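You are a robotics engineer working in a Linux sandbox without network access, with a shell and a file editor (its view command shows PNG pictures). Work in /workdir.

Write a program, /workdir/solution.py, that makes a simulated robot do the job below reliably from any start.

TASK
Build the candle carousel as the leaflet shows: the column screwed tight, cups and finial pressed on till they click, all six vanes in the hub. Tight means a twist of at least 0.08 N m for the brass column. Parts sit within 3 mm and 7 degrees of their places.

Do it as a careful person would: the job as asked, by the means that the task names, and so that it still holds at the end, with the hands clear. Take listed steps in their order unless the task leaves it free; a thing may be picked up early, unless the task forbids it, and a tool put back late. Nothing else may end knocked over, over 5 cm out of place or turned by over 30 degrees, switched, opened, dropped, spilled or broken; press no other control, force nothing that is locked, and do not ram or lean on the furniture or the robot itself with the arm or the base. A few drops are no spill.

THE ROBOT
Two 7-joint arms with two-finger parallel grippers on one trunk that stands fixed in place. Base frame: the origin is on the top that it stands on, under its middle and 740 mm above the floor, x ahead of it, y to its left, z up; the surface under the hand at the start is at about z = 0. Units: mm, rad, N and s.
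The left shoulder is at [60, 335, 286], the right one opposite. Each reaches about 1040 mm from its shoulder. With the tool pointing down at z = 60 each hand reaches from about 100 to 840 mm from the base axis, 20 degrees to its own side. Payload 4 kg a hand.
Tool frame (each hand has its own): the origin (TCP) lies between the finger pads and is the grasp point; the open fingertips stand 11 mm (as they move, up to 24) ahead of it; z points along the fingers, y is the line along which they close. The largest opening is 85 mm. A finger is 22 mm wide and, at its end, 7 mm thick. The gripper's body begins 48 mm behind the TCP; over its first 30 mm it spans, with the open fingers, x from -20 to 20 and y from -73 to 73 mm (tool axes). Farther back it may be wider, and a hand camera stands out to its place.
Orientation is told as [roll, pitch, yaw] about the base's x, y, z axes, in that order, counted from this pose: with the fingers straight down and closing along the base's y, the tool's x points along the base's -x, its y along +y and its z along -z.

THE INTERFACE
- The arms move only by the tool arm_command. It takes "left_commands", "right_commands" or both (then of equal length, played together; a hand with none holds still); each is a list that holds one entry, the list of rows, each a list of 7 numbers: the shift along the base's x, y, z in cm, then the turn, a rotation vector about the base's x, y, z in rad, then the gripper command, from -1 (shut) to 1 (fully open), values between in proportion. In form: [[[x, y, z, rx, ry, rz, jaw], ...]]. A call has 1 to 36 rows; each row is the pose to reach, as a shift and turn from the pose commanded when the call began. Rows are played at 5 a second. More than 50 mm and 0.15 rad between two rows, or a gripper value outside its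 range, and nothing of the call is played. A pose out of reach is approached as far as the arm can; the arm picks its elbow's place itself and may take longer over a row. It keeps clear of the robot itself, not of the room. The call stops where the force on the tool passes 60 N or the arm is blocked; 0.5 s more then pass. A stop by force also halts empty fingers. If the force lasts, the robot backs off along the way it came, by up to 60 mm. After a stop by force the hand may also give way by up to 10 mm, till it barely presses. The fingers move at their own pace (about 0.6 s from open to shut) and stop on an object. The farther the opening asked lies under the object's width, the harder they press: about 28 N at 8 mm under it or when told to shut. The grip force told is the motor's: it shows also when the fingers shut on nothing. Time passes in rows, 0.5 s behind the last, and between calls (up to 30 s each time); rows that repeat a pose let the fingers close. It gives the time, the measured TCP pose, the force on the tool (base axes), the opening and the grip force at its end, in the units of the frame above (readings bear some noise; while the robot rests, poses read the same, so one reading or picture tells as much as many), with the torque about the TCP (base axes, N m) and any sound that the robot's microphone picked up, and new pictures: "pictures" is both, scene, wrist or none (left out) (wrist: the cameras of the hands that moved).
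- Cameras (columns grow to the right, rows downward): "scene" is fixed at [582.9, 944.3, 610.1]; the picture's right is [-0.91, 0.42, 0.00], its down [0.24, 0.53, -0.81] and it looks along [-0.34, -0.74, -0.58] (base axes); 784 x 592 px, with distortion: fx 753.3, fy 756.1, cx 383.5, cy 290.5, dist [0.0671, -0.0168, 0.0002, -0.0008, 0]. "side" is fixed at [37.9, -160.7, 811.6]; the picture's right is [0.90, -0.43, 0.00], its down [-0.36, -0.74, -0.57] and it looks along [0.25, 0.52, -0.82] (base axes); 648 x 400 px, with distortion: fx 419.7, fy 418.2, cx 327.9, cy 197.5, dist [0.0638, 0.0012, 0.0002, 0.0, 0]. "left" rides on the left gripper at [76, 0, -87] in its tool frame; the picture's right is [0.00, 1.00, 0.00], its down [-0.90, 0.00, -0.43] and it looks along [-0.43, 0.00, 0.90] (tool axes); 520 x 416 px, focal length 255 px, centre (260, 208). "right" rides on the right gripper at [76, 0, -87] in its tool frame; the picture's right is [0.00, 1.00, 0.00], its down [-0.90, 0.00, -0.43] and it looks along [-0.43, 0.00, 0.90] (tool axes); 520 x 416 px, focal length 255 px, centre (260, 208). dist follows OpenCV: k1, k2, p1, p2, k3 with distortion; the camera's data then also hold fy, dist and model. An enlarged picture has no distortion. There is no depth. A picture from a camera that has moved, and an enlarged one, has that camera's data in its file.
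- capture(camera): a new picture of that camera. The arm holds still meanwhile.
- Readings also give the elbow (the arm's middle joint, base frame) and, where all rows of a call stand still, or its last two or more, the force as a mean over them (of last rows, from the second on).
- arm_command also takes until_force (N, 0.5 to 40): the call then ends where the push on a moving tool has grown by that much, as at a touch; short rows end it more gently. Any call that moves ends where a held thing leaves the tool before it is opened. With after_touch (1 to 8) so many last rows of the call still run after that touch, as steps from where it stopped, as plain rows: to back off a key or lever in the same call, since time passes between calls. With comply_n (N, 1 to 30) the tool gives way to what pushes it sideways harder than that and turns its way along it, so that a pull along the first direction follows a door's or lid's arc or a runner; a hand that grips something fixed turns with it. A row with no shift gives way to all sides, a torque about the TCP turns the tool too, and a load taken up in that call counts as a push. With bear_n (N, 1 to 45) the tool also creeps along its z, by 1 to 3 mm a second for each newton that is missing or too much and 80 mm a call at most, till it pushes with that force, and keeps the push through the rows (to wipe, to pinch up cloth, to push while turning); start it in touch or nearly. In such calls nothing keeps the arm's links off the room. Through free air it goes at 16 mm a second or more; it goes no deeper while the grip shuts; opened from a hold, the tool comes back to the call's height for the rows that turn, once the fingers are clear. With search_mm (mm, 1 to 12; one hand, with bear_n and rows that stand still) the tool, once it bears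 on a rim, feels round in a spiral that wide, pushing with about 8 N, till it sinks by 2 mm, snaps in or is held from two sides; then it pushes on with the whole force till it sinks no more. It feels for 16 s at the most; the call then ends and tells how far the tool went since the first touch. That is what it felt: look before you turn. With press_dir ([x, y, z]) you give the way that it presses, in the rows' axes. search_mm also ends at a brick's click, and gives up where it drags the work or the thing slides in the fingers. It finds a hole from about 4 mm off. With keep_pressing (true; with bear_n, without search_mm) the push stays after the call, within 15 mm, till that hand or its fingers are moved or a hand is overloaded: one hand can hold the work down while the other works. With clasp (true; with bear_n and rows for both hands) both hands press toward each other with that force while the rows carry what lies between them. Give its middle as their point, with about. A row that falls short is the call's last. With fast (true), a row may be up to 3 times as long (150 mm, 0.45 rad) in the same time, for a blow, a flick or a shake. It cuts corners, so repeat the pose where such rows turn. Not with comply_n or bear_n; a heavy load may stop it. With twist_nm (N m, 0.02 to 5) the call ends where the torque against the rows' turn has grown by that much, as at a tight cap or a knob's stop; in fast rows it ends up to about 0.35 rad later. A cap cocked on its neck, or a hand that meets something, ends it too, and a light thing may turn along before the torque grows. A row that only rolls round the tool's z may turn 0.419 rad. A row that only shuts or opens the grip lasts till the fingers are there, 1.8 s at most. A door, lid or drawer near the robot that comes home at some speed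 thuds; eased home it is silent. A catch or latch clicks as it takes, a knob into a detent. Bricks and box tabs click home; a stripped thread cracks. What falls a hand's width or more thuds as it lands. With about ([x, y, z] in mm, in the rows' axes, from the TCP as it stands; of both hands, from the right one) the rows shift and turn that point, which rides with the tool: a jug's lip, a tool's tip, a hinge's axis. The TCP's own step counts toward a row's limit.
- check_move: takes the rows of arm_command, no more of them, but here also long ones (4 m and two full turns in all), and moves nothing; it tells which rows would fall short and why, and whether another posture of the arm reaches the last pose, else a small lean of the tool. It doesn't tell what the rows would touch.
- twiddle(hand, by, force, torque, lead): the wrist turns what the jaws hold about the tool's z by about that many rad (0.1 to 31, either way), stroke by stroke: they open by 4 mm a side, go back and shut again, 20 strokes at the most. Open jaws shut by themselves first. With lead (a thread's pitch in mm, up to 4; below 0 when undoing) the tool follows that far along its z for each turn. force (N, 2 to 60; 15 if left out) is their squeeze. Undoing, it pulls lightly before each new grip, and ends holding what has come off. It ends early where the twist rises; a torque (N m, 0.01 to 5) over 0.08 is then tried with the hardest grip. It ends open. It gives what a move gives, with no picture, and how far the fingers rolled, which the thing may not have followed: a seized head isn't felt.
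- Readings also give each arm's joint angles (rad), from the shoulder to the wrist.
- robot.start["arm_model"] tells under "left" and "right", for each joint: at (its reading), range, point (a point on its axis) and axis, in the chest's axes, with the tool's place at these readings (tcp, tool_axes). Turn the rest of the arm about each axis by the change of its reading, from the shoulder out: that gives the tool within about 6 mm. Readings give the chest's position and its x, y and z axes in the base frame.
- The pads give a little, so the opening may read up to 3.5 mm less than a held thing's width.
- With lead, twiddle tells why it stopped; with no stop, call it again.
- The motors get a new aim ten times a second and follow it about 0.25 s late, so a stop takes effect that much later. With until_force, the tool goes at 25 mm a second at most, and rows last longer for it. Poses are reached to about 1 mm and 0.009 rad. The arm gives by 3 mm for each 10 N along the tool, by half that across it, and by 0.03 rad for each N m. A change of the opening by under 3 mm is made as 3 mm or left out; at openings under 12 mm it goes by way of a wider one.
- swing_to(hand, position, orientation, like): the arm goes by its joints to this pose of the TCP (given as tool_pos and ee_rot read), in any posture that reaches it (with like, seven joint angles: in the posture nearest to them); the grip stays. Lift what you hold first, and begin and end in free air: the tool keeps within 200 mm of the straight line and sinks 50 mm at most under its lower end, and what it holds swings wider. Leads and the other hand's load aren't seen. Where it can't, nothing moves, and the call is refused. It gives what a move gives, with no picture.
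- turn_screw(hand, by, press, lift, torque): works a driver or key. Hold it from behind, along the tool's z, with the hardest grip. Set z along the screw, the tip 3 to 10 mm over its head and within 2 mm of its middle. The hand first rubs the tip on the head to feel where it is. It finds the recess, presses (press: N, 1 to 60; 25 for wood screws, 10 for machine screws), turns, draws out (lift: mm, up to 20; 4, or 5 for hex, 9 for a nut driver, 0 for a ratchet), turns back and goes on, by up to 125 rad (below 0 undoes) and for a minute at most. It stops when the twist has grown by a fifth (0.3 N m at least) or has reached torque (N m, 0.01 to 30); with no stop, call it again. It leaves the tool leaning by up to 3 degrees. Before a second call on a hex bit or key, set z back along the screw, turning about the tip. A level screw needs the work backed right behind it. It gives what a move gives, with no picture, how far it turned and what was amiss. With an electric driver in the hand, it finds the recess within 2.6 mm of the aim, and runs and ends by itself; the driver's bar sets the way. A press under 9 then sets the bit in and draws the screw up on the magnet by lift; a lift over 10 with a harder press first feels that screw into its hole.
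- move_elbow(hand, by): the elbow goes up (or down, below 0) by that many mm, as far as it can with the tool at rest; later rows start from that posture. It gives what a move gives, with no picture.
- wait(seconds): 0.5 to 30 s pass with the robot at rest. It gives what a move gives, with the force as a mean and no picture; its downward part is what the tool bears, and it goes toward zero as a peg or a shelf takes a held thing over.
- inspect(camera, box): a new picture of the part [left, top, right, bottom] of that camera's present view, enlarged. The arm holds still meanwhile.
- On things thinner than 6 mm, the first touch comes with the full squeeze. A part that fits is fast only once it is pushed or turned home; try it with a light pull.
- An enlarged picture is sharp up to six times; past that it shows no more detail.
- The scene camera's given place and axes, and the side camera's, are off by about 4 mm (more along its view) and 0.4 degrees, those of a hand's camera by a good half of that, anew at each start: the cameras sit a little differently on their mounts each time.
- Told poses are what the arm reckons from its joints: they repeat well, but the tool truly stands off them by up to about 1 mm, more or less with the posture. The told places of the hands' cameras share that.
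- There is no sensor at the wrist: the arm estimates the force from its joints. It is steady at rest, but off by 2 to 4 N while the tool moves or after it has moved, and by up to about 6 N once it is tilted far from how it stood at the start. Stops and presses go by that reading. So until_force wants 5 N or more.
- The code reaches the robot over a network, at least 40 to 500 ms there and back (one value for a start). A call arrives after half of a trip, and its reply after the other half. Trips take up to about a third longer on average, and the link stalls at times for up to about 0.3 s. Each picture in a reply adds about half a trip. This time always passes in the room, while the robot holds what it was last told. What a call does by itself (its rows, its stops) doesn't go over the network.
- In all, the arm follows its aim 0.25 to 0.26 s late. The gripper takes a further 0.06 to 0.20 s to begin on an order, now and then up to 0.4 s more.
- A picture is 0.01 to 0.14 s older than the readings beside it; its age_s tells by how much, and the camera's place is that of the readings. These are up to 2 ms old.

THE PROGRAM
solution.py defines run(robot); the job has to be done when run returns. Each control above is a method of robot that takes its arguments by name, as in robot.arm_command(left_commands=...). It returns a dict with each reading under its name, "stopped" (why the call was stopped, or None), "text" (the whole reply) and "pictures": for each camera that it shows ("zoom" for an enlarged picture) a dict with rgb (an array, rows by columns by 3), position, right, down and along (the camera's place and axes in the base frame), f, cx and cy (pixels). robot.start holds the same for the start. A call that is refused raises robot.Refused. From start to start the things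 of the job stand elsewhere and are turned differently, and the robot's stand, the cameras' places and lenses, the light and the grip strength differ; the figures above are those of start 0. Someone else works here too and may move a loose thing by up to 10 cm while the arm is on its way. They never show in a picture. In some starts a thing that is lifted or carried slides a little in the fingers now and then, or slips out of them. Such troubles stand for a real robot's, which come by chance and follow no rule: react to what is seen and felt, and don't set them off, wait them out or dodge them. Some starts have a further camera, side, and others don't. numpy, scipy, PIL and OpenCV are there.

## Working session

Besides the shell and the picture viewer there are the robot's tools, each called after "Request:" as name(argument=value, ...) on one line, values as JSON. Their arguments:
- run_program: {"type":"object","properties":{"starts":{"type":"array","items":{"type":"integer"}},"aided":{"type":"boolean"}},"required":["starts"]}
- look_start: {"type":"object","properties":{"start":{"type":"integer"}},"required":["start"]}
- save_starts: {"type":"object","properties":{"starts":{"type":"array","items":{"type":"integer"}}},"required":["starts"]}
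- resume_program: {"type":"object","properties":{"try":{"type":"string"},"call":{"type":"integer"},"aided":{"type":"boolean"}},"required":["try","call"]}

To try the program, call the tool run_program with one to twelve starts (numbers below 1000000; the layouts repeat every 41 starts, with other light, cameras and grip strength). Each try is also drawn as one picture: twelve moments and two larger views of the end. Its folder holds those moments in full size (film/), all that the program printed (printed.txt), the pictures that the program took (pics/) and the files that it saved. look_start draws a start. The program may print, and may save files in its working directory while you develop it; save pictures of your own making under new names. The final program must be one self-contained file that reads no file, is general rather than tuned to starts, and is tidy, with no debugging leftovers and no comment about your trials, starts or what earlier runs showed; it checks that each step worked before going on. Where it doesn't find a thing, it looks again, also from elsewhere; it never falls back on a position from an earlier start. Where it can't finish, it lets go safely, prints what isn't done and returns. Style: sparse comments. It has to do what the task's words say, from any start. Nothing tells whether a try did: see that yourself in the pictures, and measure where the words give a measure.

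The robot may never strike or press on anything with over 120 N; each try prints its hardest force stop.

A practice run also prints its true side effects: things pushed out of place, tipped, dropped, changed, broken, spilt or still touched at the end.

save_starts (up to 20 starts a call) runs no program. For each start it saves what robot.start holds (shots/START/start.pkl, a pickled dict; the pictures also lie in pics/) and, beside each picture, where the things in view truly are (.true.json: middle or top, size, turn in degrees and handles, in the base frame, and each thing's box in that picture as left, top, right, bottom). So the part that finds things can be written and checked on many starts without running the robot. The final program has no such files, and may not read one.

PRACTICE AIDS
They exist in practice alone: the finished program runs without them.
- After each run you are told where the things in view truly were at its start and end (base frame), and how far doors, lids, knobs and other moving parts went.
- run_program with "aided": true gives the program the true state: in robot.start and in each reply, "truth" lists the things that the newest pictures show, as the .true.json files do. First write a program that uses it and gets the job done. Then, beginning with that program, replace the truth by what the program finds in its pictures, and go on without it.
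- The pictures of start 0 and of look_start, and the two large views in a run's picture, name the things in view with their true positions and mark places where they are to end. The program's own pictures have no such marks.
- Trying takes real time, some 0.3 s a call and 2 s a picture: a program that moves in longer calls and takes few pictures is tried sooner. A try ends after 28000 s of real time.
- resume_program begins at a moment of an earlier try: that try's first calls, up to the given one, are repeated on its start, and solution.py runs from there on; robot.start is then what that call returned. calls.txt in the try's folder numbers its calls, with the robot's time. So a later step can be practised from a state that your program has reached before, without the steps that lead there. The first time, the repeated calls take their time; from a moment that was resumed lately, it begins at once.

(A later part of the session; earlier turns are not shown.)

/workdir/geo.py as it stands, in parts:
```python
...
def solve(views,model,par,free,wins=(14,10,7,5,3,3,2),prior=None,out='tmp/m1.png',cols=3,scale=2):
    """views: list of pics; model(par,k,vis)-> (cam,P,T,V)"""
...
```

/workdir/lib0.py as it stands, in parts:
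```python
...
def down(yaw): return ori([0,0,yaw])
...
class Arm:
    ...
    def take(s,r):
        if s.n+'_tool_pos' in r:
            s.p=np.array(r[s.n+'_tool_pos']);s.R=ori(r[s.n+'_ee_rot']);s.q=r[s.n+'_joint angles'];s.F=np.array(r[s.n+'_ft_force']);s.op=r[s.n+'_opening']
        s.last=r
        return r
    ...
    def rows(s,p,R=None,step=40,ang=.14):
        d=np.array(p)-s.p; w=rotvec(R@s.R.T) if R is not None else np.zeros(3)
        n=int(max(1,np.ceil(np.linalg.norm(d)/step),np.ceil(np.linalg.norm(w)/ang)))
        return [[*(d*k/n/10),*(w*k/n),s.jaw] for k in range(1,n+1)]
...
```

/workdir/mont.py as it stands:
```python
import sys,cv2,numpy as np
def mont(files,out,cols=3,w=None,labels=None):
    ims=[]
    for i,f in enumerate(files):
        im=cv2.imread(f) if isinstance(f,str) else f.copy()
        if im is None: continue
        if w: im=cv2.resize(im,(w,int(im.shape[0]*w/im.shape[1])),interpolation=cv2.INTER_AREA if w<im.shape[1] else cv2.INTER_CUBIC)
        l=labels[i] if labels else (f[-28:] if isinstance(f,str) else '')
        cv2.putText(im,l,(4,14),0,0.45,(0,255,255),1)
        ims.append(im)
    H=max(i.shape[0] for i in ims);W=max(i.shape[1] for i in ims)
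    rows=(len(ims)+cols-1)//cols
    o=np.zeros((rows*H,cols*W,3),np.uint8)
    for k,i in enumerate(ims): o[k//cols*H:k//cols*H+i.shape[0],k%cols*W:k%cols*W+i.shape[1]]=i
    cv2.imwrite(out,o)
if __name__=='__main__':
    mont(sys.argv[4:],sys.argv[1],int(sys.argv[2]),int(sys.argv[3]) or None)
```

View /workdir/tmp/m1.png

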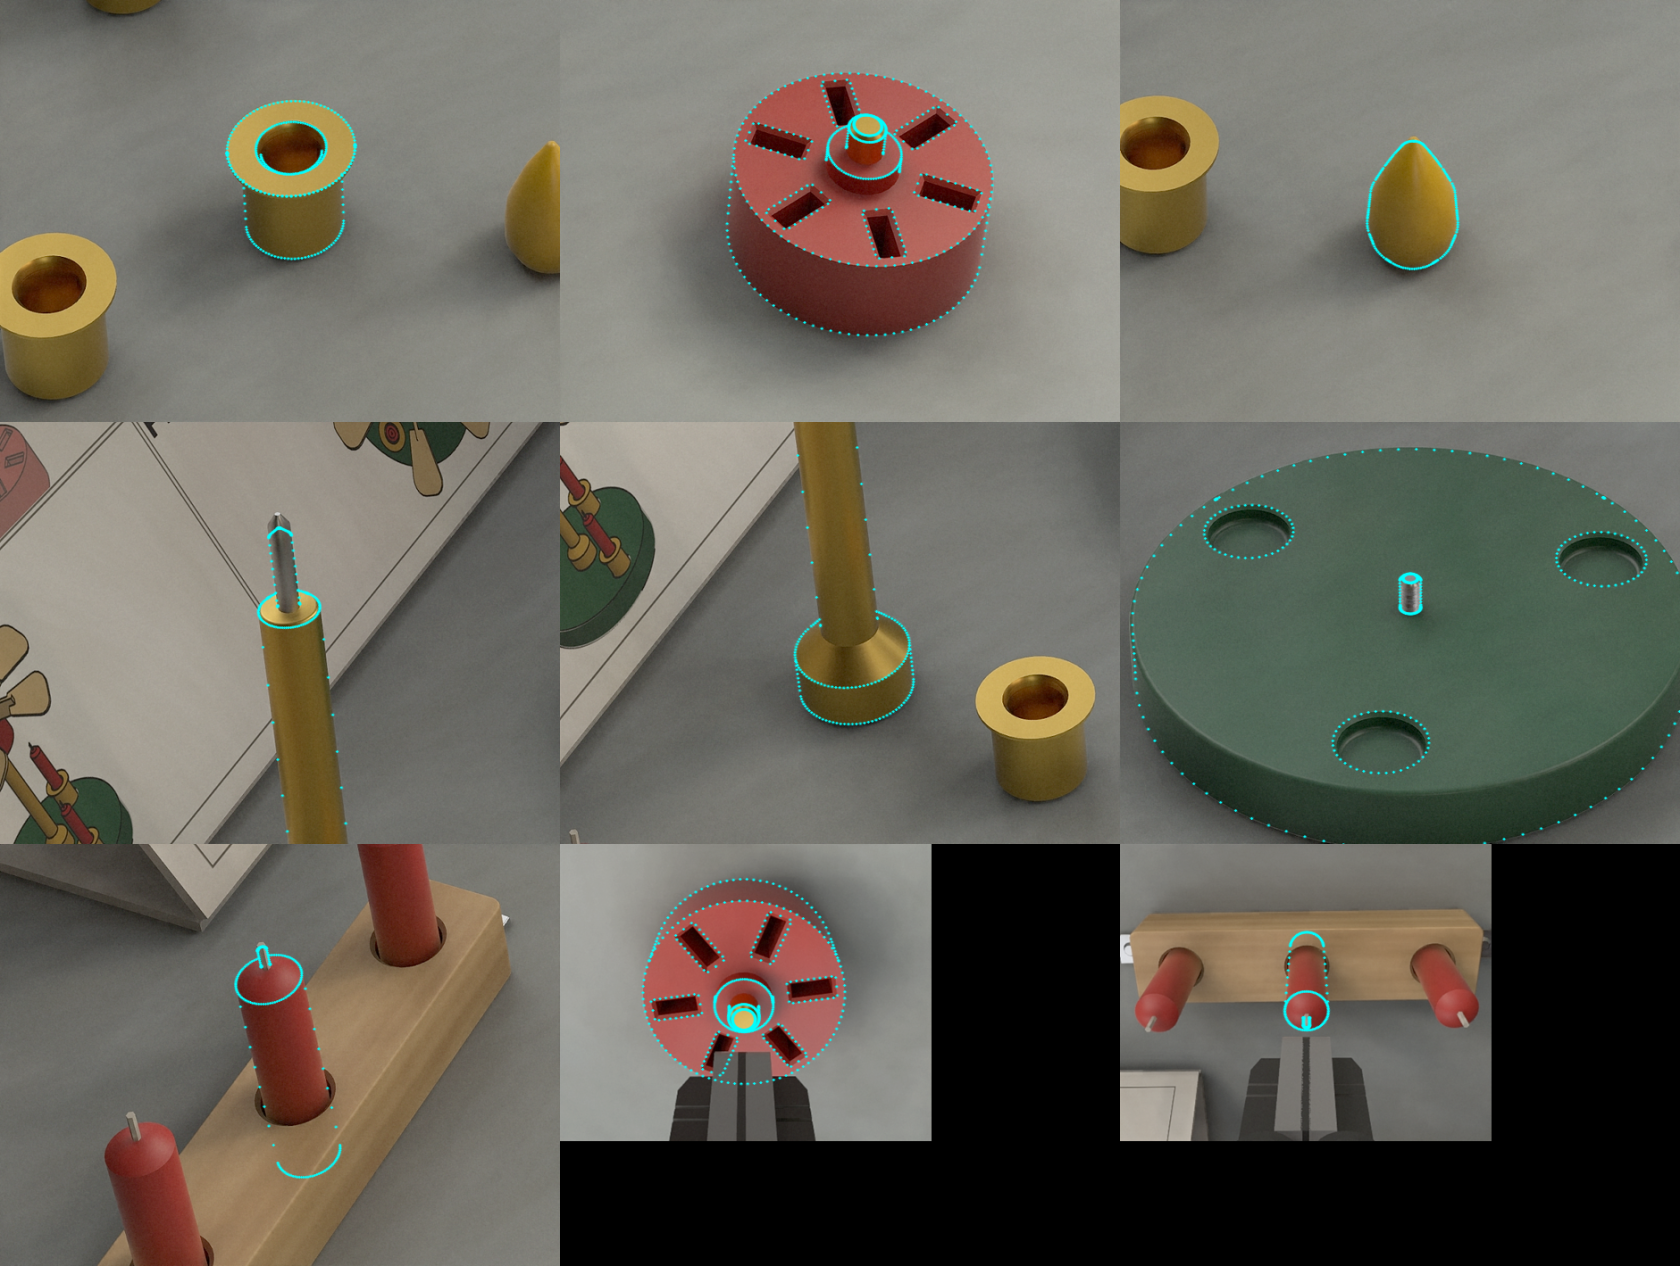

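Request:
resume_program(try="008_start0", call=16, aided=true)

```text
start 0: the program ran to its end; ended at 417 s after 18 calls; force stops 0; side effects: carousel base is still touched; picture: runs/009_start0/film.png
truly, at the start (base frame, mm): carousel base middle [274.0, 264.0, 15.0], turned -153.0 degrees; chime candle middle [587.0, 453.0, 36.0], turned -135.0 degrees; chime candle middle [555.0, 421.0, 36.0], turned -135.0 degrees; chime candle middle [523.0, 389.0, 36.0], turned -135.0 degrees; fan hub middle [255.0, 508.0, 18.0], turned -108.0 degrees; fan vane middle [90.0, 215.0, 24.0], turned -45.0 degrees; fan vane middle [51.0, 176.0, 24.0], turned -45.0 degrees; fan vane middle [12.0, 137.0, 24.0], turned -45.0 degrees; fan vane middle [206.0, 98.0, 24.0], turned -45.0 degrees; fan vane middle [167.0, 59.0, 24.0], turned -45.0 degrees; fan vane middle [128.0, 20.0, 24.0], turned -45.0 degrees; brass column middle [440.0, 301.0, 71.0], turned -125.0 degrees; brass cup middle [401.0, 434.0, 12.0], turned -112.0 degrees; brass cup middle [409.0, 347.0, 12.0], turned -136.0 degrees; brass cup middle [461.0, 448.0, 12.0], turned -152.0 degrees; flame finial middle [352.0, 463.0, 16.0], turned -121.0 degrees
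truly, at the end (base frame, mm): carousel base middle [294.0, 250.0, 15.0], turned -174.0 degrees; chime candle middle [587.0, 453.0, 36.0], turned -135.0 degrees; chime candle middle [555.0, 421.0, 36.0], turned -135.0 degrees; chime candle middle [523.0, 389.0, 36.0], turned -135.0 degrees; fan hub middle [255.0, 508.0, 18.0], turned -108.0 degrees; fan vane middle [90.0, 215.0, 24.0], turned -45.0 degrees; fan vane middle [51.0, 176.0, 24.0], turned -45.0 degrees; fan vane middle [12.0, 137.0, 24.0], turned -45.0 degrees; fan vane middle [206.0, 98.0, 24.0], turned -45.0 degrees; fan vane middle [167.0, 59.0, 24.0], turned -45.0 degrees; fan vane middle [128.0, 20.0, 24.0], turned -45.0 degrees; brass column middle [294.0, 250.0, 91.0], turned 122.0 degrees; brass cup middle [401.0, 434.0, 12.0], turned -112.0 degrees; brass cup middle [409.0, 347.0, 12.0], turned -136.0 degrees; brass cup middle [461.0, 448.0, 12.0], turned -152.0 degrees; flame finial middle [352.0, 463.0, 16.0], turned -121.0 degrees
d: 7.138
strokes: 5
stopped: the twist at the wrist rose to the torque asked for [-1.2, -1.2, 14.4]
[([275.0, 266.0, 91.0], 144.0, 0)] [([275.0, 266.0, 15.0], -153.0, 0)] 237.90439820289612
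twiddle 0.2 t 233.2 p [281.7 264.5 126.5] rot [0.004, -0.012, 2.079] F [-0.7  0.4 -1.2] T [-0.05, -0.16, -0.08] op 22.0 0.1 None {'fingers rolled': 11.99, 'strokes': 8}
clock: 233.2
left_tool_pos: [281.7, 264.5, 126.5]
left_ee_rot: [0.004, -0.012, 2.079]
left_ft_force: .75, -0.208, 1.955]
right_elbow: [26.1, -31.9, 581.1]
chest position: [-0.1, -0.1, 285.6]
chest axes: [[1.0, 0.0, 0.0001], [0.0, 1.0, 0.0001], [-0.0001, -0.0001, 1.0]]
fingers rolled: 11.99
strokes: 8 [-0.5, 0.5, 14.6]
[([284.0, 261.0, 91.0], 134.0, 0)] [([284.0, 261.0, 15.0], -163.0, 0)] 347.1822600364685
twiddle 0.3 t 293.8 p [290.7 253.9 128.7] rot [-0.016, 0.011, -1.752] F [-0.8  0.  -0.3] T [-0.03, -0.27, 0.0] op 22.0 0.1 None {'fingers rolled': 13.265, 'strokes': 5}
clock: 293.8
left_tool_pos: [290.7, 253.9, 128.7]
left_ee_rot: [-0.016, 0.011, -1.752]
left_ft_force 75, -0.206, 1.953]
right_elbow: [27.0, -31.9, 581.0]
chest position: [-0.1, -0.1, 285.6]
chest axes: [[1.0, 0.0, 0.0001], [0.0, 1.0, 0.0001], [-0.0001, -0.0001, 1.0]]
fingers rolled: 13.265
strokes: 5 [-0.7, 1.2, 14.5]
[([290.0, 255.0, 91.0], 126.0, 0)] [([290.0, 255.0, 15.0], -170.0, 0)] 443.02674651145935
twiddle 0.45 t 354.8 p [290.7 252.3 130.4] rot [-0.003, 0.017, 0.002] F [-1.7 -0.2 -0.4] T [-0.13, -0.18, 0.08] op 22.0 0.0 None {'fingers rolled': 7.679, 'strokes': 7}
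clock: 354.8
left_tool_pos: [290.7, 252.3, 130.4]
left_ee_rot: [-0.003, 0.017, 0.002]
left_ft_force: 752, -0.206, 1.953]
right_elbow: [25.9, -31.9, 581.1]
chest position: [-0.1, -0.1, 285.6]
chest axes: [[1.0, 0.0, 0.0001], [0.0, 1.0, 0.0001], [-0.0001, -0.0001, 1.0]]
fingers rolled: 7.679
strokes: 7 [-1.2, 1.2, 14.3]
[([292.0, 253.0, 91.0], 125.0, 0)] [([292.0, 253.0, 15.0], -172.0, 0)] 559.599710226059
twiddle 0.7 t 416.0 p [293.5 250.9 133.4] rot [-0.021, 0.005, -1.751] F [-0.3 -2.3 -0.9] T [0.19, 0.03, 0.02] op 22.0 0.1 None {'fingers rolled': 14.312, 'strokes': 6}
clock: 416.0
left_tool_pos: [293.5, 250.9, 133.4]
left_ee_rot: [-0.021, 0.005, -1.751]
left_ft_force 52, -0.206, 1.953]
right_elbow: [26.9, -32.1, 581.0]
chest position: [-0.1, -0.1, 285.6]
chest axes: [[1.0, 0.0, 0.0001], [0.0, 1.0, 0.0001], [-0.0001, -0.0001, 1.0]]
fingers rolled: 14.312
strokes: 6 [-1.2, 0.3, 14.8]
[([294.0, 250.0, 91.0], 122.0, 0)] [([294.0, 250.0, 15.0], -174.0, 0)] 662.312370300293
```

```bash
cd /workdir; head -32 runs/009_start0/printed.txt | grep -v '^left_\|^chest\|^right_\|^clock' | cut -c1-260; ls runs/009_start0/pics | tr '\n' ' '; python3 mont.py tmp/m1.png 3 520 runs/008_start0/pics/012_zoom.png runs/009_start0/pics/*scene.png
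```

```text
[[-0.44939702 -0.8480481   0.28081443]
 [-0.71918557  0.52991926  0.44939702]
 [-0.52991926  0.         -0.8480481 ]]
 t 29.5 p [160.9  84.3 220.2] rot [-0.001, -0.002, 0.523] F [-1.   0.9  0.1] T [-0.02, -0.15, 0.05] op 0.0 23.2 None {}
every row is in reach
near t 34.0 p [234.5 200.6  52.7] rot [0.001, -0.559, 1.016] F [-2.7  0.3 -1.5] T [0.0, -0.21, -0.3] op 0.0 22.8 None {}
touch t 37.2 p [234.7 200.3  45.9] rot [0.001, -0.559, 1.016] F [-1.2 -0.1 -0.9] T [0.08, -0.06, -0.06] op 0.0 23.0 stopped in row 12 (right hand): the force on the tool changed by as much as was asked; the commanded pose now lies on the row's line, as far alo
bear t 39.6 p [234.9 200.8  45.7] rot [0.004, -0.565, 1.013] F [-2.7 -3.5 13.9] T [-0.02, -0.21, -0.21] op 0.0 18.2 None {}
27.060696601867676
twiddle 0.12 t 104.2 p [274.1 266.5 124.8] rot [0.002, 0.003, -1.529] F [-2.6 -0.6 -0.9] T [0.02, -0.42, 0.05] op 22.0 0.0 None {'fingers rolled': 17.977, 'strokes': 6}
fingers rolled: 17.977
strokes: 6 [-1.8, -2.0, 14.9]
[([274.0, 266.0, 92.0], -162.0, 0)] [([274.0, 266.0, 15.0], -153.0, 0)] 166.38945746421814
twiddle 0.12 t 153.8 p [274.  267.2 123.7] rot [-0.005, -0.014, 1.731] F [-0.8 -1.   0. ] T [-0.04, -0.19, 0.05] op 21.6 0.0 the twist at the wrist rose to the torque asked for {'fingers rolled': 7.138, 'strokes': 5}
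fingers rolled: 7.138
strokes: 5
stopped: the twist at the wrist rose to the torque asked for [-1.2, -1.2, 14.4]
[([275.0, 266.0, 91.0], 144.0, 0)] [([275.0, 266.0, 15.0], -153.0, 0)] 237.90439820289612
twiddle 0.2 t 233.2 p [281.7 264.5 126.5] rot [0.004, -0.012, 2.079] F [-0.7  0.4 -1.2] T [-0.05, -0.16, -0.08] op 22.0 0.1 None {'fingers rolled': 11.99, 'strokes': 8}
029_scene.json 029_scene.png 032_zoom.json 032_zoom.png 035_zoom.json 035_zoom.png 038_zoom.json 038_zoom.png 041_zoom.json 041_zoom.png 044_zoom.json 044_zoom.png 047_zoom.json 047_zoom.png [ WARN:0@0.009] global loadsave.cpp:275 findDecoder imread_('runs/008_start0/pics/012_zoom.png'): can't open/read file: check file path/integrity
```

View /workdir/tmp/m1.png

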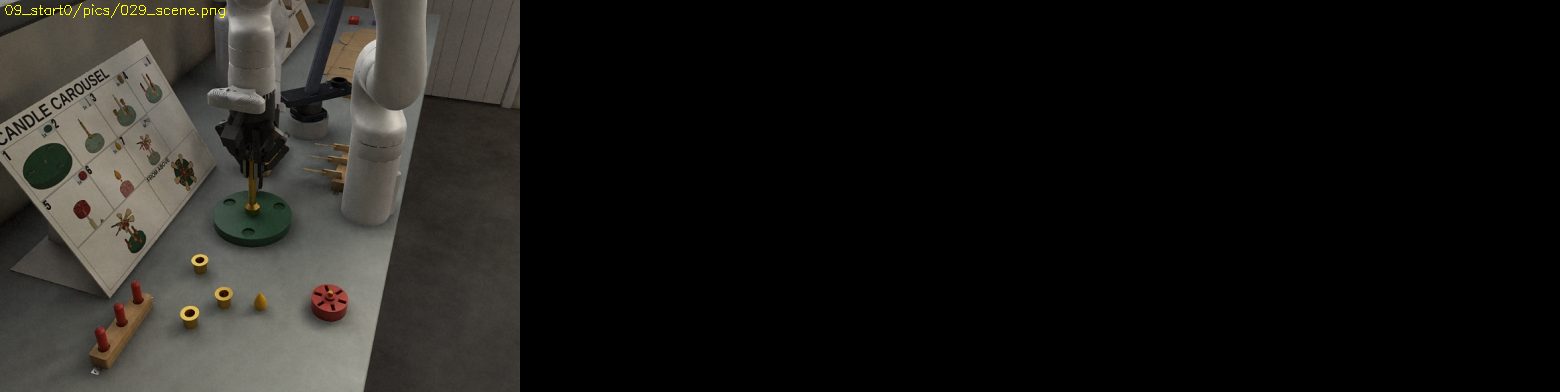

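```bash
cd /workdir; python3 - <<'E'
from lib0 import *
d=pickle.load(open('shots/0/start.pkl','rb'))['pictures']
def ray(c,u,v):
    r=c['along']+c['right']*(u-c['cx'])/c['f']+c['down']*(v-c['cy'])/c['f'];return c['position'],r/np.linalg.norm(r)
def tri(*rs):
    A=sum(np.eye(3)-np.outer(r,r) for p,r in rs);b=sum((np.eye(3)-np.outer(r,r))@p for p,r in rs);return np.linalg.solve(A,b).round()
def gnd(c,u,v):
    p,r=ray(c,u,v);return (p-r*p[2]/r[2]).round()
print('foot',gnd(d['scene'],166,449),gnd(d['left'],199,222),gnd(d['right'],250,65),gnd(d['side'],388,313))
print('top',tri(ray(d['scene'],215,60),ray(d['right'],86,211)))
print('table',gnd(d['left'],483,160),gnd(d['left'],211,357),gnd(d['scene'],549,590),gnd(d['scene'],600,330),gnd(d['scene'],660,25))
E
cat lib0.py > solution.py; cat >> solution.py <<'E'
def run(robot):
    t0=time.time()
    L=Arm(robot,'left');Rr=Arm(robot,'right')
    out={}
    def both(pl,Rl,pr,Rq,extra=1,**k):
        a=L.rows(pl,Rl,45);b=Rr.rows(pr,Rq,45);n=max(len(a),len(b))+extra
        a+=[a[-1]]*(n-len(a));b+=[b[-1]]*(n-len(b))
        r=robot.arm_command(left_commands=[np.array(a).tolist()],right_commands=[np.array(b).tolist()],**k);L.take(r);Rr.take(r)
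        print(r['stopped'],L.p,Rr.p,L.q,Rr.q)
        return r
    def keep(n,A,pic): out[n]=(pic,A.p,A.R,A.op)
    r=both((430,420,300),down(-.785),(150,60,290),down(-.785),pictures='wrist')
    keep('Ls0',L,r['pictures']['left']);keep('Rs0',Rr,r['pictures']['right'])
    for A in (L,Rr): keep(A.n+'_open',A,robot.inspect(camera=A.n,box=[90,150,430,416])['pictures']['zoom'])
    L.jaw=Rr.jaw=-1
    r=both((330,470,300),down(-2.356),(100,110,230),down(-.785),pictures='wrist')
    keep('Ls1',L,r['pictures']['left']);keep('Rs1',Rr,r['pictures']['right'])
    for A in (L,Rr): keep(A.n+'_shut',A,robot.inspect(camera=A.n,box=[180,205,340,333])['pictures']['zoom'])
    pickle.dump(out,open('views.pkl','wb'));print(t0%10000,time.time()-t0)
E
```

```text
foot [559. 337.   0.] [563. 345.   0.] [266.  54.   0.] [270.  47.   0.]
top [367. -42. 278.]
table [452. 808.   0.] [931. 336.   0.] [283. 650.   0.] [  5. 368.   0.] [-997. -650.    0.]
```

Request:
run_program(starts=[0,1,2,3,4,5,6,7], aided=true)

```text
start 0: the program ran to its end; ended at 8 s after 6 calls; force stops 0; side effects: none; picture: runs/010_start0/film.png
truly, at the start (base frame, mm): carousel base middle [274.0, 264.0, 15.0], turned -153.0 degrees; chime candle middle [587.0, 453.0, 36.0], turned -135.0 degrees; chime candle middle [555.0, 421.0, 36.0], turned -135.0 degrees; chime candle middle [523.0, 389.0, 36.0], turned -135.0 degrees; fan hub middle [255.0, 508.0, 18.0], turned -108.0 degrees; fan vane middle [90.0, 215.0, 24.0], turned -45.0 degrees; fan vane middle [51.0, 176.0, 24.0], turned -45.0 degrees; fan vane middle [12.0, 137.0, 24.0], turned -45.0 degrees; fan vane middle [206.0, 98.0, 24.0], turned -45.0 degrees; fan vane middle [167.0, 59.0, 24.0], turned -45.0 degrees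; fan vane middle [128.0, 20.0, 24.0], turned -45.0 degrees; brass column middle [440.0, 301.0, 71.0], turned -125.0 degrees; brass cup middle [401.0, 434.0, 12.0], turned -112.0 degrees; brass cup middle [409.0, 347.0, 12.0], turned -136.0 degrees; brass cup middle [461.0, 448.0, 12.0], turned -152.0 degrees; flame finial middle [352.0, 463.0, 16.0], turned -121.0 degrees
truly, at the end (base frame, mm): carousel base middle [274.0, 264.0, 15.0], turned -153.0 degrees; chime candle middle [587.0, 453.0, 36.0], turned -135.0 degrees; chime candle middle [555.0, 421.0, 36.0], turned -135.0 degrees; chime candle middle [523.0, 389.0, 36.0], turned -135.0 degrees; fan hub middle [255.0, 508.0, 18.0], turned -108.0 degrees; fan vane middle [90.0, 215.0, 24.0], turned -45.0 degrees; fan vane middle [51.0, 176.0, 24.0], turned -45.0 degrees; fan vane middle [12.0, 137.0, 24.0], turned -45.0 degrees; fan vane middle [206.0, 98.0, 24.0], turned -45.0 degrees; fan vane middle [167.0, 59.0, 24.0], turned -45.0 degrees; fan vane middle [128.0, 20.0, 24.0], turned -45.0 degrees; brass column middle [440.0, 301.0, 71.0], turned -125.0 degrees; brass cup middle [401.0, 434.0, 12.0], turned -112.0 degrees; brass cup middle [409.0, 347.0, 12.0], turned -136.0 degrees; brass cup middle [461.0, 448.0, 12.0], turned -152.0 degrees; flame finial middle [352.0, 463.0, 16.0], turned -121.0 degrees
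None [430.4 420.1 300.3] [149.2  59.4 290.4] [0.07, 0.19, 0.384, 1.681, -0.079, 1.285, -2.026] [1.635, 0.241, 0.375, 1.649, -0.093, 1.267, 1.112]
None [329.3 469.8 299.3] [100.8 110.2 229.3] [-0.136, 0.0, 0.353, 1.887, -0.003, 1.253, -0.295] [1.7, 0.391, 0.312, 1.642, -0.127, 1.129, 1.002]
1807.655396938324 10.734001874923706

start 1: the program ran to its end; ended at 7 s after 6 calls; force stops 0; side effects: none; picture: runs/010_start1/film.png
truly, at the start (base frame, mm): carousel base middle [304.0, 220.0, 15.0], turned -144.0 degrees; chime candle middle [587.0, 453.0, 36.0], turned -135.0 degrees; chime candle middle [555.0, 421.0, 36.0], turned -135.0 degrees; chime candle middle [523.0, 389.0, 36.0], turned -135.0 degrees; fan hub middle [228.0, 469.0, 18.0], turned -106.0 degrees; fan vane middle [89.0, 215.0, 24.0], turned -45.0 degrees; fan vane middle [51.0, 176.0, 24.0], turned -45.0 degrees; fan vane middle [12.0, 137.0, 24.0], turned -45.0 degrees; fan vane middle [206.0, 98.0, 24.0], turned -45.0 degrees; fan vane middle [167.0, 59.0, 24.0], turned -45.0 degrees; fan vane middle [128.0, 20.0, 24.0], turned -45.0 degrees; brass column middle [454.0, 255.0, 71.0], turned -149.0 degrees; brass cup middle [454.0, 373.0, 12.0], turned -141.0 degrees; brass cup middle [371.0, 367.0, 12.0], turned -154.0 degrees; brass cup middle [488.0, 441.0, 12.0], turned -120.0 degrees; flame finial middle [275.0, 525.0, 16.0], turned -170.0 degrees
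truly, at the end (base frame, mm): carousel base middle [304.0, 220.0, 15.0], turned -144.0 degrees; chime candle middle [587.0, 453.0, 36.0], turned -135.0 degrees; chime candle middle [555.0, 421.0, 36.0], turned -135.0 degrees; chime candle middle [523.0, 389.0, 36.0], turned -135.0 degrees; fan hub middle [228.0, 469.0, 18.0], turned -106.0 degrees; fan vane middle [89.0, 215.0, 24.0], turned -45.0 degrees; fan vane middle [51.0, 176.0, 24.0], turned -45.0 degrees; fan vane middle [12.0, 137.0, 24.0], turned -45.0 degrees; fan vane middle [206.0, 98.0, 24.0], turned -45.0 degrees; fan vane middle [167.0, 59.0, 24.0], turned -45.0 degrees; fan vane middle [128.0, 20.0, 24.0], turned -45.0 degrees; brass column middle [454.0, 255.0, 71.0], turned -149.0 degrees; brass cup middle [454.0, 373.0, 12.0], turned -141.0 degrees; brass cup middle [371.0, 367.0, 12.0], turned -154.0 degrees; brass cup middle [488.0, 441.0, 12.0], turned -120.0 degrees; flame finial middle [275.0, 525.0, 16.0], turned -170.0 degrees
None [430.  420.  299.6] [149.6  59.4 290. ] [0.175, 0.199, 0.513, 1.681, -0.103, 1.292, -1.995] [1.684, 0.244, 0.435, 1.651, -0.103, 1.267, 1.127]
None [330.  469.7 300.4] [100.2 110.1 229.7] [-0.028, 0.0, 0.459, 1.883, -0.002, 1.258, -0.302] [1.731, 0.396, 0.368, 1.641, -0.162, 1.138, 1.031]
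1813.0206537246704 10.235158920288086

start 2: the program ran to its end; ended at 9 s after 6 calls; force stops 0; side effects: none; picture: runs/010_start2/film.png
truly, at the start (base frame, mm): carousel base middle [253.0, 258.0, 15.0], turned -158.0 degrees; chime candle middle [587.0, 453.0, 36.0], turned -135.0 degrees; chime candle middle [555.0, 421.0, 36.0], turned -135.0 degrees; chime candle middle [523.0, 389.0, 36.0], turned -135.0 degrees; fan hub middle [247.0, 467.0, 18.0], turned -150.0 degrees; fan vane middle [90.0, 215.0, 24.0], turned -45.0 degrees; fan vane middle [51.0, 176.0, 24.0], turned -45.0 degrees; fan vane middle [12.0, 137.0, 24.0], turned -45.0 degrees; fan vane middle [206.0, 98.0, 24.0], turned -45.0 degrees; fan vane middle [167.0, 59.0, 24.0], turned -45.0 degrees; fan vane middle [128.0, 20.0, 24.0], turned -45.0 degrees; brass column middle [442.0, 295.0, 71.0], turned -111.0 degrees; brass cup middle [404.0, 361.0, 12.0], turned -102.0 degrees; brass cup middle [441.0, 514.0, 12.0], turned -130.0 degrees; brass cup middle [546.0, 496.0, 12.0], turned -144.0 degrees; flame finial middle [318.0, 587.0, 16.0], turned -168.0 degrees
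truly, at the end (base frame, mm): carousel base middle [253.0, 258.0, 15.0], turned -158.0 degrees; chime candle middle [587.0, 453.0, 36.0], turned -135.0 degrees; chime candle middle [555.0, 421.0, 36.0], turned -135.0 degrees; chime candle middle [523.0, 389.0, 36.0], turned -135.0 degrees; fan hub middle [247.0, 467.0, 18.0], turned -150.0 degrees; fan vane middle [90.0, 215.0, 24.0], turned -45.0 degrees; fan vane middle [51.0, 176.0, 24.0], turned -45.0 degrees; fan vane middle [12.0, 137.0, 24.0], turned -45.0 degrees; fan vane middle [206.0, 98.0, 24.0], turned -45.0 degrees; fan vane middle [167.0, 59.0, 24.0], turned -45.0 degrees; fan vane middle [128.0, 20.0, 24.0], turned -45.0 degrees; brass column middle [442.0, 295.0, 71.0], turned -111.0 degrees; brass cup middle [404.0, 361.0, 12.0], turned -102.0 degrees; brass cup middle [441.0, 514.0, 12.0], turned -130.0 degrees; brass cup middle [546.0, 496.0, 12.0], turned -144.0 degrees; flame finial middle [318.0, 587.0, 16.0], turned -168.0 degrees
None [429.8 419.9 299.9] [149.7  60.  290.1] [0.082, 0.19, 0.396, 1.682, -0.079, 1.285, -2.025] [1.777, 0.257, 0.559, 1.649, -0.136, 1.276, 1.162]
None [330.1 470.5 300. ] [100.6 110.1 229.5] [-0.124, 0.0, 0.363, 1.885, 0.0, 1.253, -0.304] [1.813, 0.405, 0.485, 1.646, -0.206, 1.141, 1.08]
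1780.2179408073425 13.911112785339355

start 3: the program ran to its end; ended at 8 s after 6 calls; force stops 0; side effects: none; picture: runs/010_start3/film.png
truly, at the start (base frame, mm): carousel base middle [305.0, 281.0, 15.0], turned -141.0 degrees; chime candle middle [587.0, 453.0, 36.0], turned -135.0 degrees; chime candle middle [555.0, 421.0, 36.0], turned -135.0 degrees; chime candle middle [523.0, 389.0, 36.0], turned -135.0 degrees; fan hub middle [263.0, 489.0, 18.0], turned -124.0 degrees; fan vane middle [89.0, 215.0, 24.0], turned -45.0 degrees; fan vane middle [51.0, 176.0, 24.0], turned -45.0 degrees; fan vane middle [12.0, 137.0, 24.0], turned -45.0 degrees; fan vane middle [206.0, 98.0, 24.0], turned -45.0 degrees; fan vane middle [167.0, 59.0, 24.0], turned -45.0 degrees; fan vane middle [128.0, 20.0, 24.0], turned -45.0 degrees; brass column middle [454.0, 371.0, 71.0], turned -118.0 degrees; brass cup middle [399.0, 390.0, 12.0], turned -126.0 degrees; brass cup middle [404.0, 457.0, 12.0], turned -139.0 degrees; brass cup middle [469.0, 556.0, 12.0], turned -154.0 degrees; flame finial middle [286.0, 583.0, 16.0], turned -105.0 degrees
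truly, at the end (base frame, mm): carousel base middle [305.0, 281.0, 15.0], turned -141.0 degrees; chime candle middle [587.0, 453.0, 36.0], turned -135.0 degrees; chime candle middle [555.0, 421.0, 36.0], turned -135.0 degrees; chime candle middle [523.0, 389.0, 36.0], turned -135.0 degrees; fan hub middle [263.0, 489.0, 18.0], turned -124.0 degrees; fan vane middle [89.0, 215.0, 24.0], turned -45.0 degrees; fan vane middle [51.0, 176.0, 24.0], turned -45.0 degrees; fan vane middle [12.0, 137.0, 24.0], turned -45.0 degrees; fan vane middle [206.0, 98.0, 24.0], turned -45.0 degrees; fan vane middle [167.0, 59.0, 24.0], turned -45.0 degrees; fan vane middle [128.0, 20.0, 24.0], turned -45.0 degrees; brass column middle [454.0, 371.0, 71.0], turned -118.0 degrees; brass cup middle [399.0, 390.0, 12.0], turned -126.0 degrees; brass cup middle [404.0, 457.0, 12.0], turned -139.0 degrees; brass cup middle [469.0, 556.0, 12.0], turned -154.0 degrees; flame finial middle [286.0, 583.0, 16.0], turned -105.0 degrees
None [430.  419.5 300.1] [149.7  59.9 290.6] [-0.051, 0.185, 0.229, 1.677, -0.044, 1.281, -2.065] [1.805, 0.258, 0.599, 1.653, -0.152, 1.276, 1.176]
None [330.1 470.6 300.2] [100.3 109.5 229.5] [-0.269, 0.009, 0.22, 1.876, -0.003, 1.26, -0.298] [1.841, 0.408, 0.524, 1.649, -0.223, 1.143, 1.098]
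1779.2129919528961 12.945079803466797

start 4: the program ran to its end; ended at 8 s after 6 calls; force stops 0; side effects: none; picture: runs/010_start4/film.png
truly, at the start (base frame, mm): carousel base middle [332.0, 268.0, 15.0], turned -145.0 degrees; chime candle middle [587.0, 453.0, 36.0], turned -135.0 degrees; chime candle middle [555.0, 421.0, 36.0], turned -135.0 degrees; chime candle middle [523.0, 389.0, 36.0], turned -135.0 degrees; fan hub middle [188.0, 460.0, 18.0], turned -148.0 degrees; fan vane middle [90.0, 215.0, 24.0], turned -45.0 degrees; fan vane middle [51.0, 176.0, 24.0], turned -45.0 degrees; fan vane middle [12.0, 137.0, 24.0], turned -45.0 degrees; fan vane middle [206.0, 98.0, 24.0], turned -45.0 degrees; fan vane middle [167.0, 59.0, 24.0], turned -45.0 degrees; fan vane middle [128.0, 20.0, 24.0], turned -45.0 degrees; brass column middle [460.0, 342.0, 71.0], turned -103.0 degrees; brass cup middle [286.0, 398.0, 12.0], turned -166.0 degrees; brass cup middle [402.0, 453.0, 12.0], turned -114.0 degrees; brass cup middle [519.0, 459.0, 12.0], turned -127.0 degrees; flame finial middle [276.0, 456.0, 16.0], turned -101.0 degrees
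truly, at the end (base frame, mm): carousel base middle [332.0, 268.0, 15.0], turned -145.0 degrees; chime candle middle [587.0, 453.0, 36.0], turned -135.0 degrees; chime candle middle [555.0, 421.0, 36.0], turned -135.0 degrees; chime candle middle [523.0, 389.0, 36.0], turned -135.0 degrees; fan hub middle [188.0, 460.0, 18.0], turned -148.0 degrees; fan vane middle [90.0, 215.0, 24.0], turned -45.0 degrees; fan vane middle [51.0, 176.0, 24.0], turned -45.0 degrees; fan vane middle [12.0, 137.0, 24.0], turned -45.0 degrees; fan vane middle [206.0, 98.0, 24.0], turned -45.0 degrees; fan vane middle [167.0, 59.0, 24.0], turned -45.0 degrees; fan vane middle [128.0, 20.0, 24.0], turned -45.0 degrees; brass column middle [460.0, 342.0, 71.0], turned -103.0 degrees; brass cup middle [286.0, 398.0, 12.0], turned -166.0 degrees; brass cup middle [402.0, 453.0, 12.0], turned -114.0 degrees; brass cup middle [519.0, 459.0, 12.0], turned -127.0 degrees; flame finial middle [276.0, 456.0, 16.0], turned -101.0 degrees
None [429.9 419.7 299.7] [149.9  60.1 290.4] [-0.04, 0.188, 0.246, 1.676, -0.047, 1.285, -2.059] [1.662, 0.246, 0.41, 1.646, -0.101, 1.272, 1.124]
None [329.5 470.5 300. ] [ 99.7 109.6 229.5] [-0.26, 0.009, 0.23, 1.876, -0.005, 1.26, -0.297] [1.721, 0.393, 0.346, 1.644, -0.143, 1.133, 1.018]
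1785.898368358612 12.056030511856079

start 5: the program ran to its end; ended at 6 s after 6 calls; force stops 0; side effects: none; picture: runs/010_start5/film.png
truly, at the start (base frame, mm): carousel base middle [320.0, 250.0, 15.0], turned -146.0 degrees; chime candle middle [587.0, 453.0, 36.0], turned -135.0 degrees; chime candle middle [555.0, 421.0, 36.0], turned -135.0 degrees; chime candle middle [523.0, 389.0, 36.0], turned -135.0 degrees; fan hub middle [297.0, 480.0, 18.0], turned -143.0 degrees; fan vane middle [89.0, 215.0, 24.0], turned -45.0 degrees; fan vane middle [51.0, 176.0, 24.0], turned -45.0 degrees; fan vane middle [12.0, 137.0, 24.0], turned -45.0 degrees; fan vane middle [206.0, 98.0, 24.0], turned -45.0 degrees; fan vane middle [167.0, 59.0, 24.0], turned -45.0 degrees; fan vane middle [128.0, 20.0, 24.0], turned -45.0 degrees; brass column middle [483.0, 340.0, 71.0], turned -110.0 degrees; brass cup middle [254.0, 426.0, 12.0], turned -97.0 degrees; brass cup middle [437.0, 480.0, 12.0], turned -171.0 degrees; brass cup middle [409.0, 429.0, 12.0], turned -151.0 degrees; flame finial middle [285.0, 555.0, 16.0], turned -97.0 degrees
truly, at the end (base frame, mm): carousel base middle [320.0, 250.0, 15.0], turned -146.0 degrees; chime candle middle [587.0, 453.0, 36.0], turned -135.0 degrees; chime candle middle [555.0, 421.0, 36.0], turned -135.0 degrees; chime candle middle [523.0, 389.0, 36.0], turned -135.0 degrees; fan hub middle [297.0, 480.0, 18.0], turned -143.0 degrees; fan vane middle [89.0, 215.0, 24.0], turned -45.0 degrees; fan vane middle [51.0, 176.0, 24.0], turned -45.0 degrees; fan vane middle [12.0, 137.0, 24.0], turned -45.0 degrees; fan vane middle [206.0, 98.0, 24.0], turned -45.0 degrees; fan vane middle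 [167.0, 59.0, 24.0], turned -45.0 degrees; fan vane middle [128.0, 20.0, 24.0], turned -45.0 degrees; brass column middle [483.0, 340.0, 71.0], turned -110.0 degrees; brass cup middle [254.0, 426.0, 12.0], turned -97.0 degrees; brass cup middle [437.0, 480.0, 12.0], turned -171.0 degrees; brass cup middle [409.0, 429.0, 12.0], turned -151.0 degrees; flame finial middle [285.0, 555.0, 16.0], turned -97.0 degrees
None [430.2 419.7 300.5] [150.2  59.8 289.5] [0.063, 0.188, 0.367, 1.679, -0.068, 1.285, -2.039] [1.665, 0.244, 0.415, 1.651, -0.103, 1.265, 1.126]
None [329.6 470.1 299.4] [100.1 110.1 229.8] [-0.15, 0.003, 0.337, 1.883, 0.0, 1.257, -0.3] [1.726, 0.393, 0.351, 1.642, -0.145, 1.131, 1.023]
1807.746440410614 9.400869846343994

start 6: the program ran to its end; ended at 7 s after 6 calls; force stops 0; side effects: none; picture: runs/010_start6/film.png
truly, at the start (base frame, mm): carousel base middle [318.0, 265.0, 15.0], turned -127.0 degrees; chime candle middle [587.0, 453.0, 36.0], turned -135.0 degrees; chime candle middle [555.0, 421.0, 36.0], turned -135.0 degrees; chime candle middle [523.0, 389.0, 36.0], turned -135.0 degrees; fan hub middle [297.0, 471.0, 18.0], turned -145.0 degrees; fan vane middle [89.0, 215.0, 24.0], turned -45.0 degrees; fan vane middle [51.0, 176.0, 24.0], turned -45.0 degrees; fan vane middle [12.0, 137.0, 24.0], turned -45.0 degrees; fan vane middle [206.0, 98.0, 24.0], turned -45.0 degrees; fan vane middle [167.0, 59.0, 24.0], turned -45.0 degrees; fan vane middle [128.0, 20.0, 24.0], turned -45.0 degrees; brass column middle [440.0, 370.0, 71.0], turned -128.0 degrees; brass cup middle [509.0, 326.0, 12.0], turned -102.0 degrees; brass cup middle [435.0, 518.0, 12.0], turned -147.0 degrees; brass cup middle [532.0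, 470.0, 12.0], turned -122.0 degrees; flame finial middle [323.0, 530.0, 16.0], turned -158.0 degrees
truly, at the end (base frame, mm): carousel base middle [318.0, 265.0, 15.0], turned -127.0 degrees; chime candle middle [587.0, 453.0, 36.0], turned -135.0 degrees; chime candle middle [555.0, 421.0, 36.0], turned -135.0 degrees; chime candle middle [523.0, 389.0, 36.0], turned -135.0 degrees; fan hub middle [297.0, 471.0, 18.0], turned -145.0 degrees; fan vane middle [89.0, 215.0, 24.0], turned -45.0 degrees; fan vane middle [51.0, 176.0, 24.0], turned -45.0 degrees; fan vane middle [12.0, 137.0, 24.0], turned -45.0 degrees; fan vane middle [206.0, 98.0, 24.0], turned -45.0 degrees; fan vane middle [167.0, 59.0, 24.0], turned -45.0 degrees; fan vane middle [128.0, 20.0, 24.0], turned -45.0 degrees; brass column middle [440.0, 370.0, 71.0], turned -128.0 degrees; brass cup middle [509.0, 326.0, 12.0], turned -102.0 degrees; brass cup middle [435.0, 518.0, 12.0], turned -147.0 degrees; brass cup middle [532.0, 470.0, 12.0], turned -122.0 degrees; flame finial middle [323.0, 530.0, 16.0], turned -158.0 degrees
None [429.8 419.8 299.5] [149.9  59.7 289.9] [0.024, 0.187, 0.319, 1.682, -0.058, 1.279, -2.053] [1.782, 0.257, 0.567, 1.651, -0.14, 1.276, 1.164]
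None [330.6 470.2 300.5] [100.5 109.9 230.1] [-0.187, 0.005, 0.291, 1.878, 0.005, 1.258, -0.307] [1.82, 0.403, 0.492, 1.648, -0.209, 1.141, 1.086]
1811.5157883167267 9.474304914474487

start 7: the program ran to its end; ended at 7 s after 6 calls; force stops 0; side effects: none; picture: runs/010_start7/film.png
truly, at the start (base frame, mm): carousel base middle [281.0, 255.0, 15.0], turned -148.0 degrees; chime candle middle [587.0, 453.0, 36.0], turned -135.0 degrees; chime candle middle [555.0, 421.0, 36.0], turned -135.0 degrees; chime candle middle [523.0, 389.0, 36.0], turned -135.0 degrees; fan hub middle [223.0, 484.0, 18.0], turned -131.0 degrees; fan vane middle [89.0, 215.0, 24.0], turned -45.0 degrees; fan vane middle [51.0, 176.0, 24.0], turned -45.0 degrees; fan vane middle [12.0, 137.0, 24.0], turned -45.0 degrees; fan vane middle [206.0, 98.0, 24.0], turned -45.0 degrees; fan vane middle [167.0, 59.0, 24.0], turned -45.0 degrees; fan vane middle [128.0, 20.0, 24.0], turned -45.0 degrees; brass column middle [438.0, 379.0, 71.0], turned -131.0 degrees; brass cup middle [253.0, 404.0, 12.0], turned -167.0 degrees; brass cup middle [397.0, 318.0, 12.0], turned -141.0 degrees; brass cup middle [494.0, 556.0, 12.0], turned -125.0 degrees; flame finial middle [321.0, 544.0, 16.0], turned -102.0 degrees
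truly, at the end (base frame, mm): carousel base middle [281.0, 255.0, 15.0], turned -148.0 degrees; chime candle middle [587.0, 453.0, 36.0], turned -135.0 degrees; chime candle middle [555.0, 421.0, 36.0], turned -135.0 degrees; chime candle middle [523.0, 389.0, 36.0], turned -135.0 degrees; fan hub middle [223.0, 484.0, 18.0], turned -131.0 degrees; fan vane middle [89.0, 215.0, 24.0], turned -45.0 degrees; fan vane middle [51.0, 176.0, 24.0], turned -45.0 degrees; fan vane middle [12.0, 137.0, 24.0], turned -45.0 degrees; fan vane middle [206.0, 98.0, 24.0], turned -45.0 degrees; fan vane middle [167.0, 59.0, 24.0], turned -45.0 degrees; fan vane middle [128.0, 20.0, 24.0], turned -45.0 degrees; brass column middle [438.0, 379.0, 71.0], turned -131.0 degrees; brass cup middle [253.0, 404.0, 12.0], turned -167.0 degrees; brass cup middle [397.0, 318.0, 12.0], turned -141.0 degrees; brass cup middle [494.0, 556.0, 12.0], turned -125.0 degrees; flame finial middle [321.0, 544.0, 16.0], turned -102.0 degrees
None [430.  420.2 300.4] [149.6  60.  290.1] [0.15, 0.195, 0.483, 1.681, -0.096, 1.29, -2.005] [1.606, 0.239, 0.339, 1.649, -0.084, 1.265, 1.101]
None [329.7 469.9 299.5] [100.5 109.8 229.6] [-0.054, -0.003, 0.435, 1.888, -0.002, 1.251, -0.295] [1.672, 0.393, 0.276, 1.634, -0.113, 1.138, 0.99]
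1785.2754817008972 11.873183965682983
```

```bash
cd /workdir
python3 - <<'E'
from lib0 import *
from mont import mont
O=[pickle.load(open(f'runs/010_start{s}/views.pkl','rb')) for s in range(8)]
g=lambda o,n:o[n][0]['rgb'][...,::-1]
mont([g(O[s],n) for s in (1,3,6) for n in ('Ls0','Ls1','Rs0','Rs1')],'tmp/m1.png',4,w=480)
mont([g(O[s],n) for n in ('left_shut','right_shut','left_open') for s in (1,2,3,6,7)],'tmp/m2.png',5,w=360)
E
```

```text
(no output)
```

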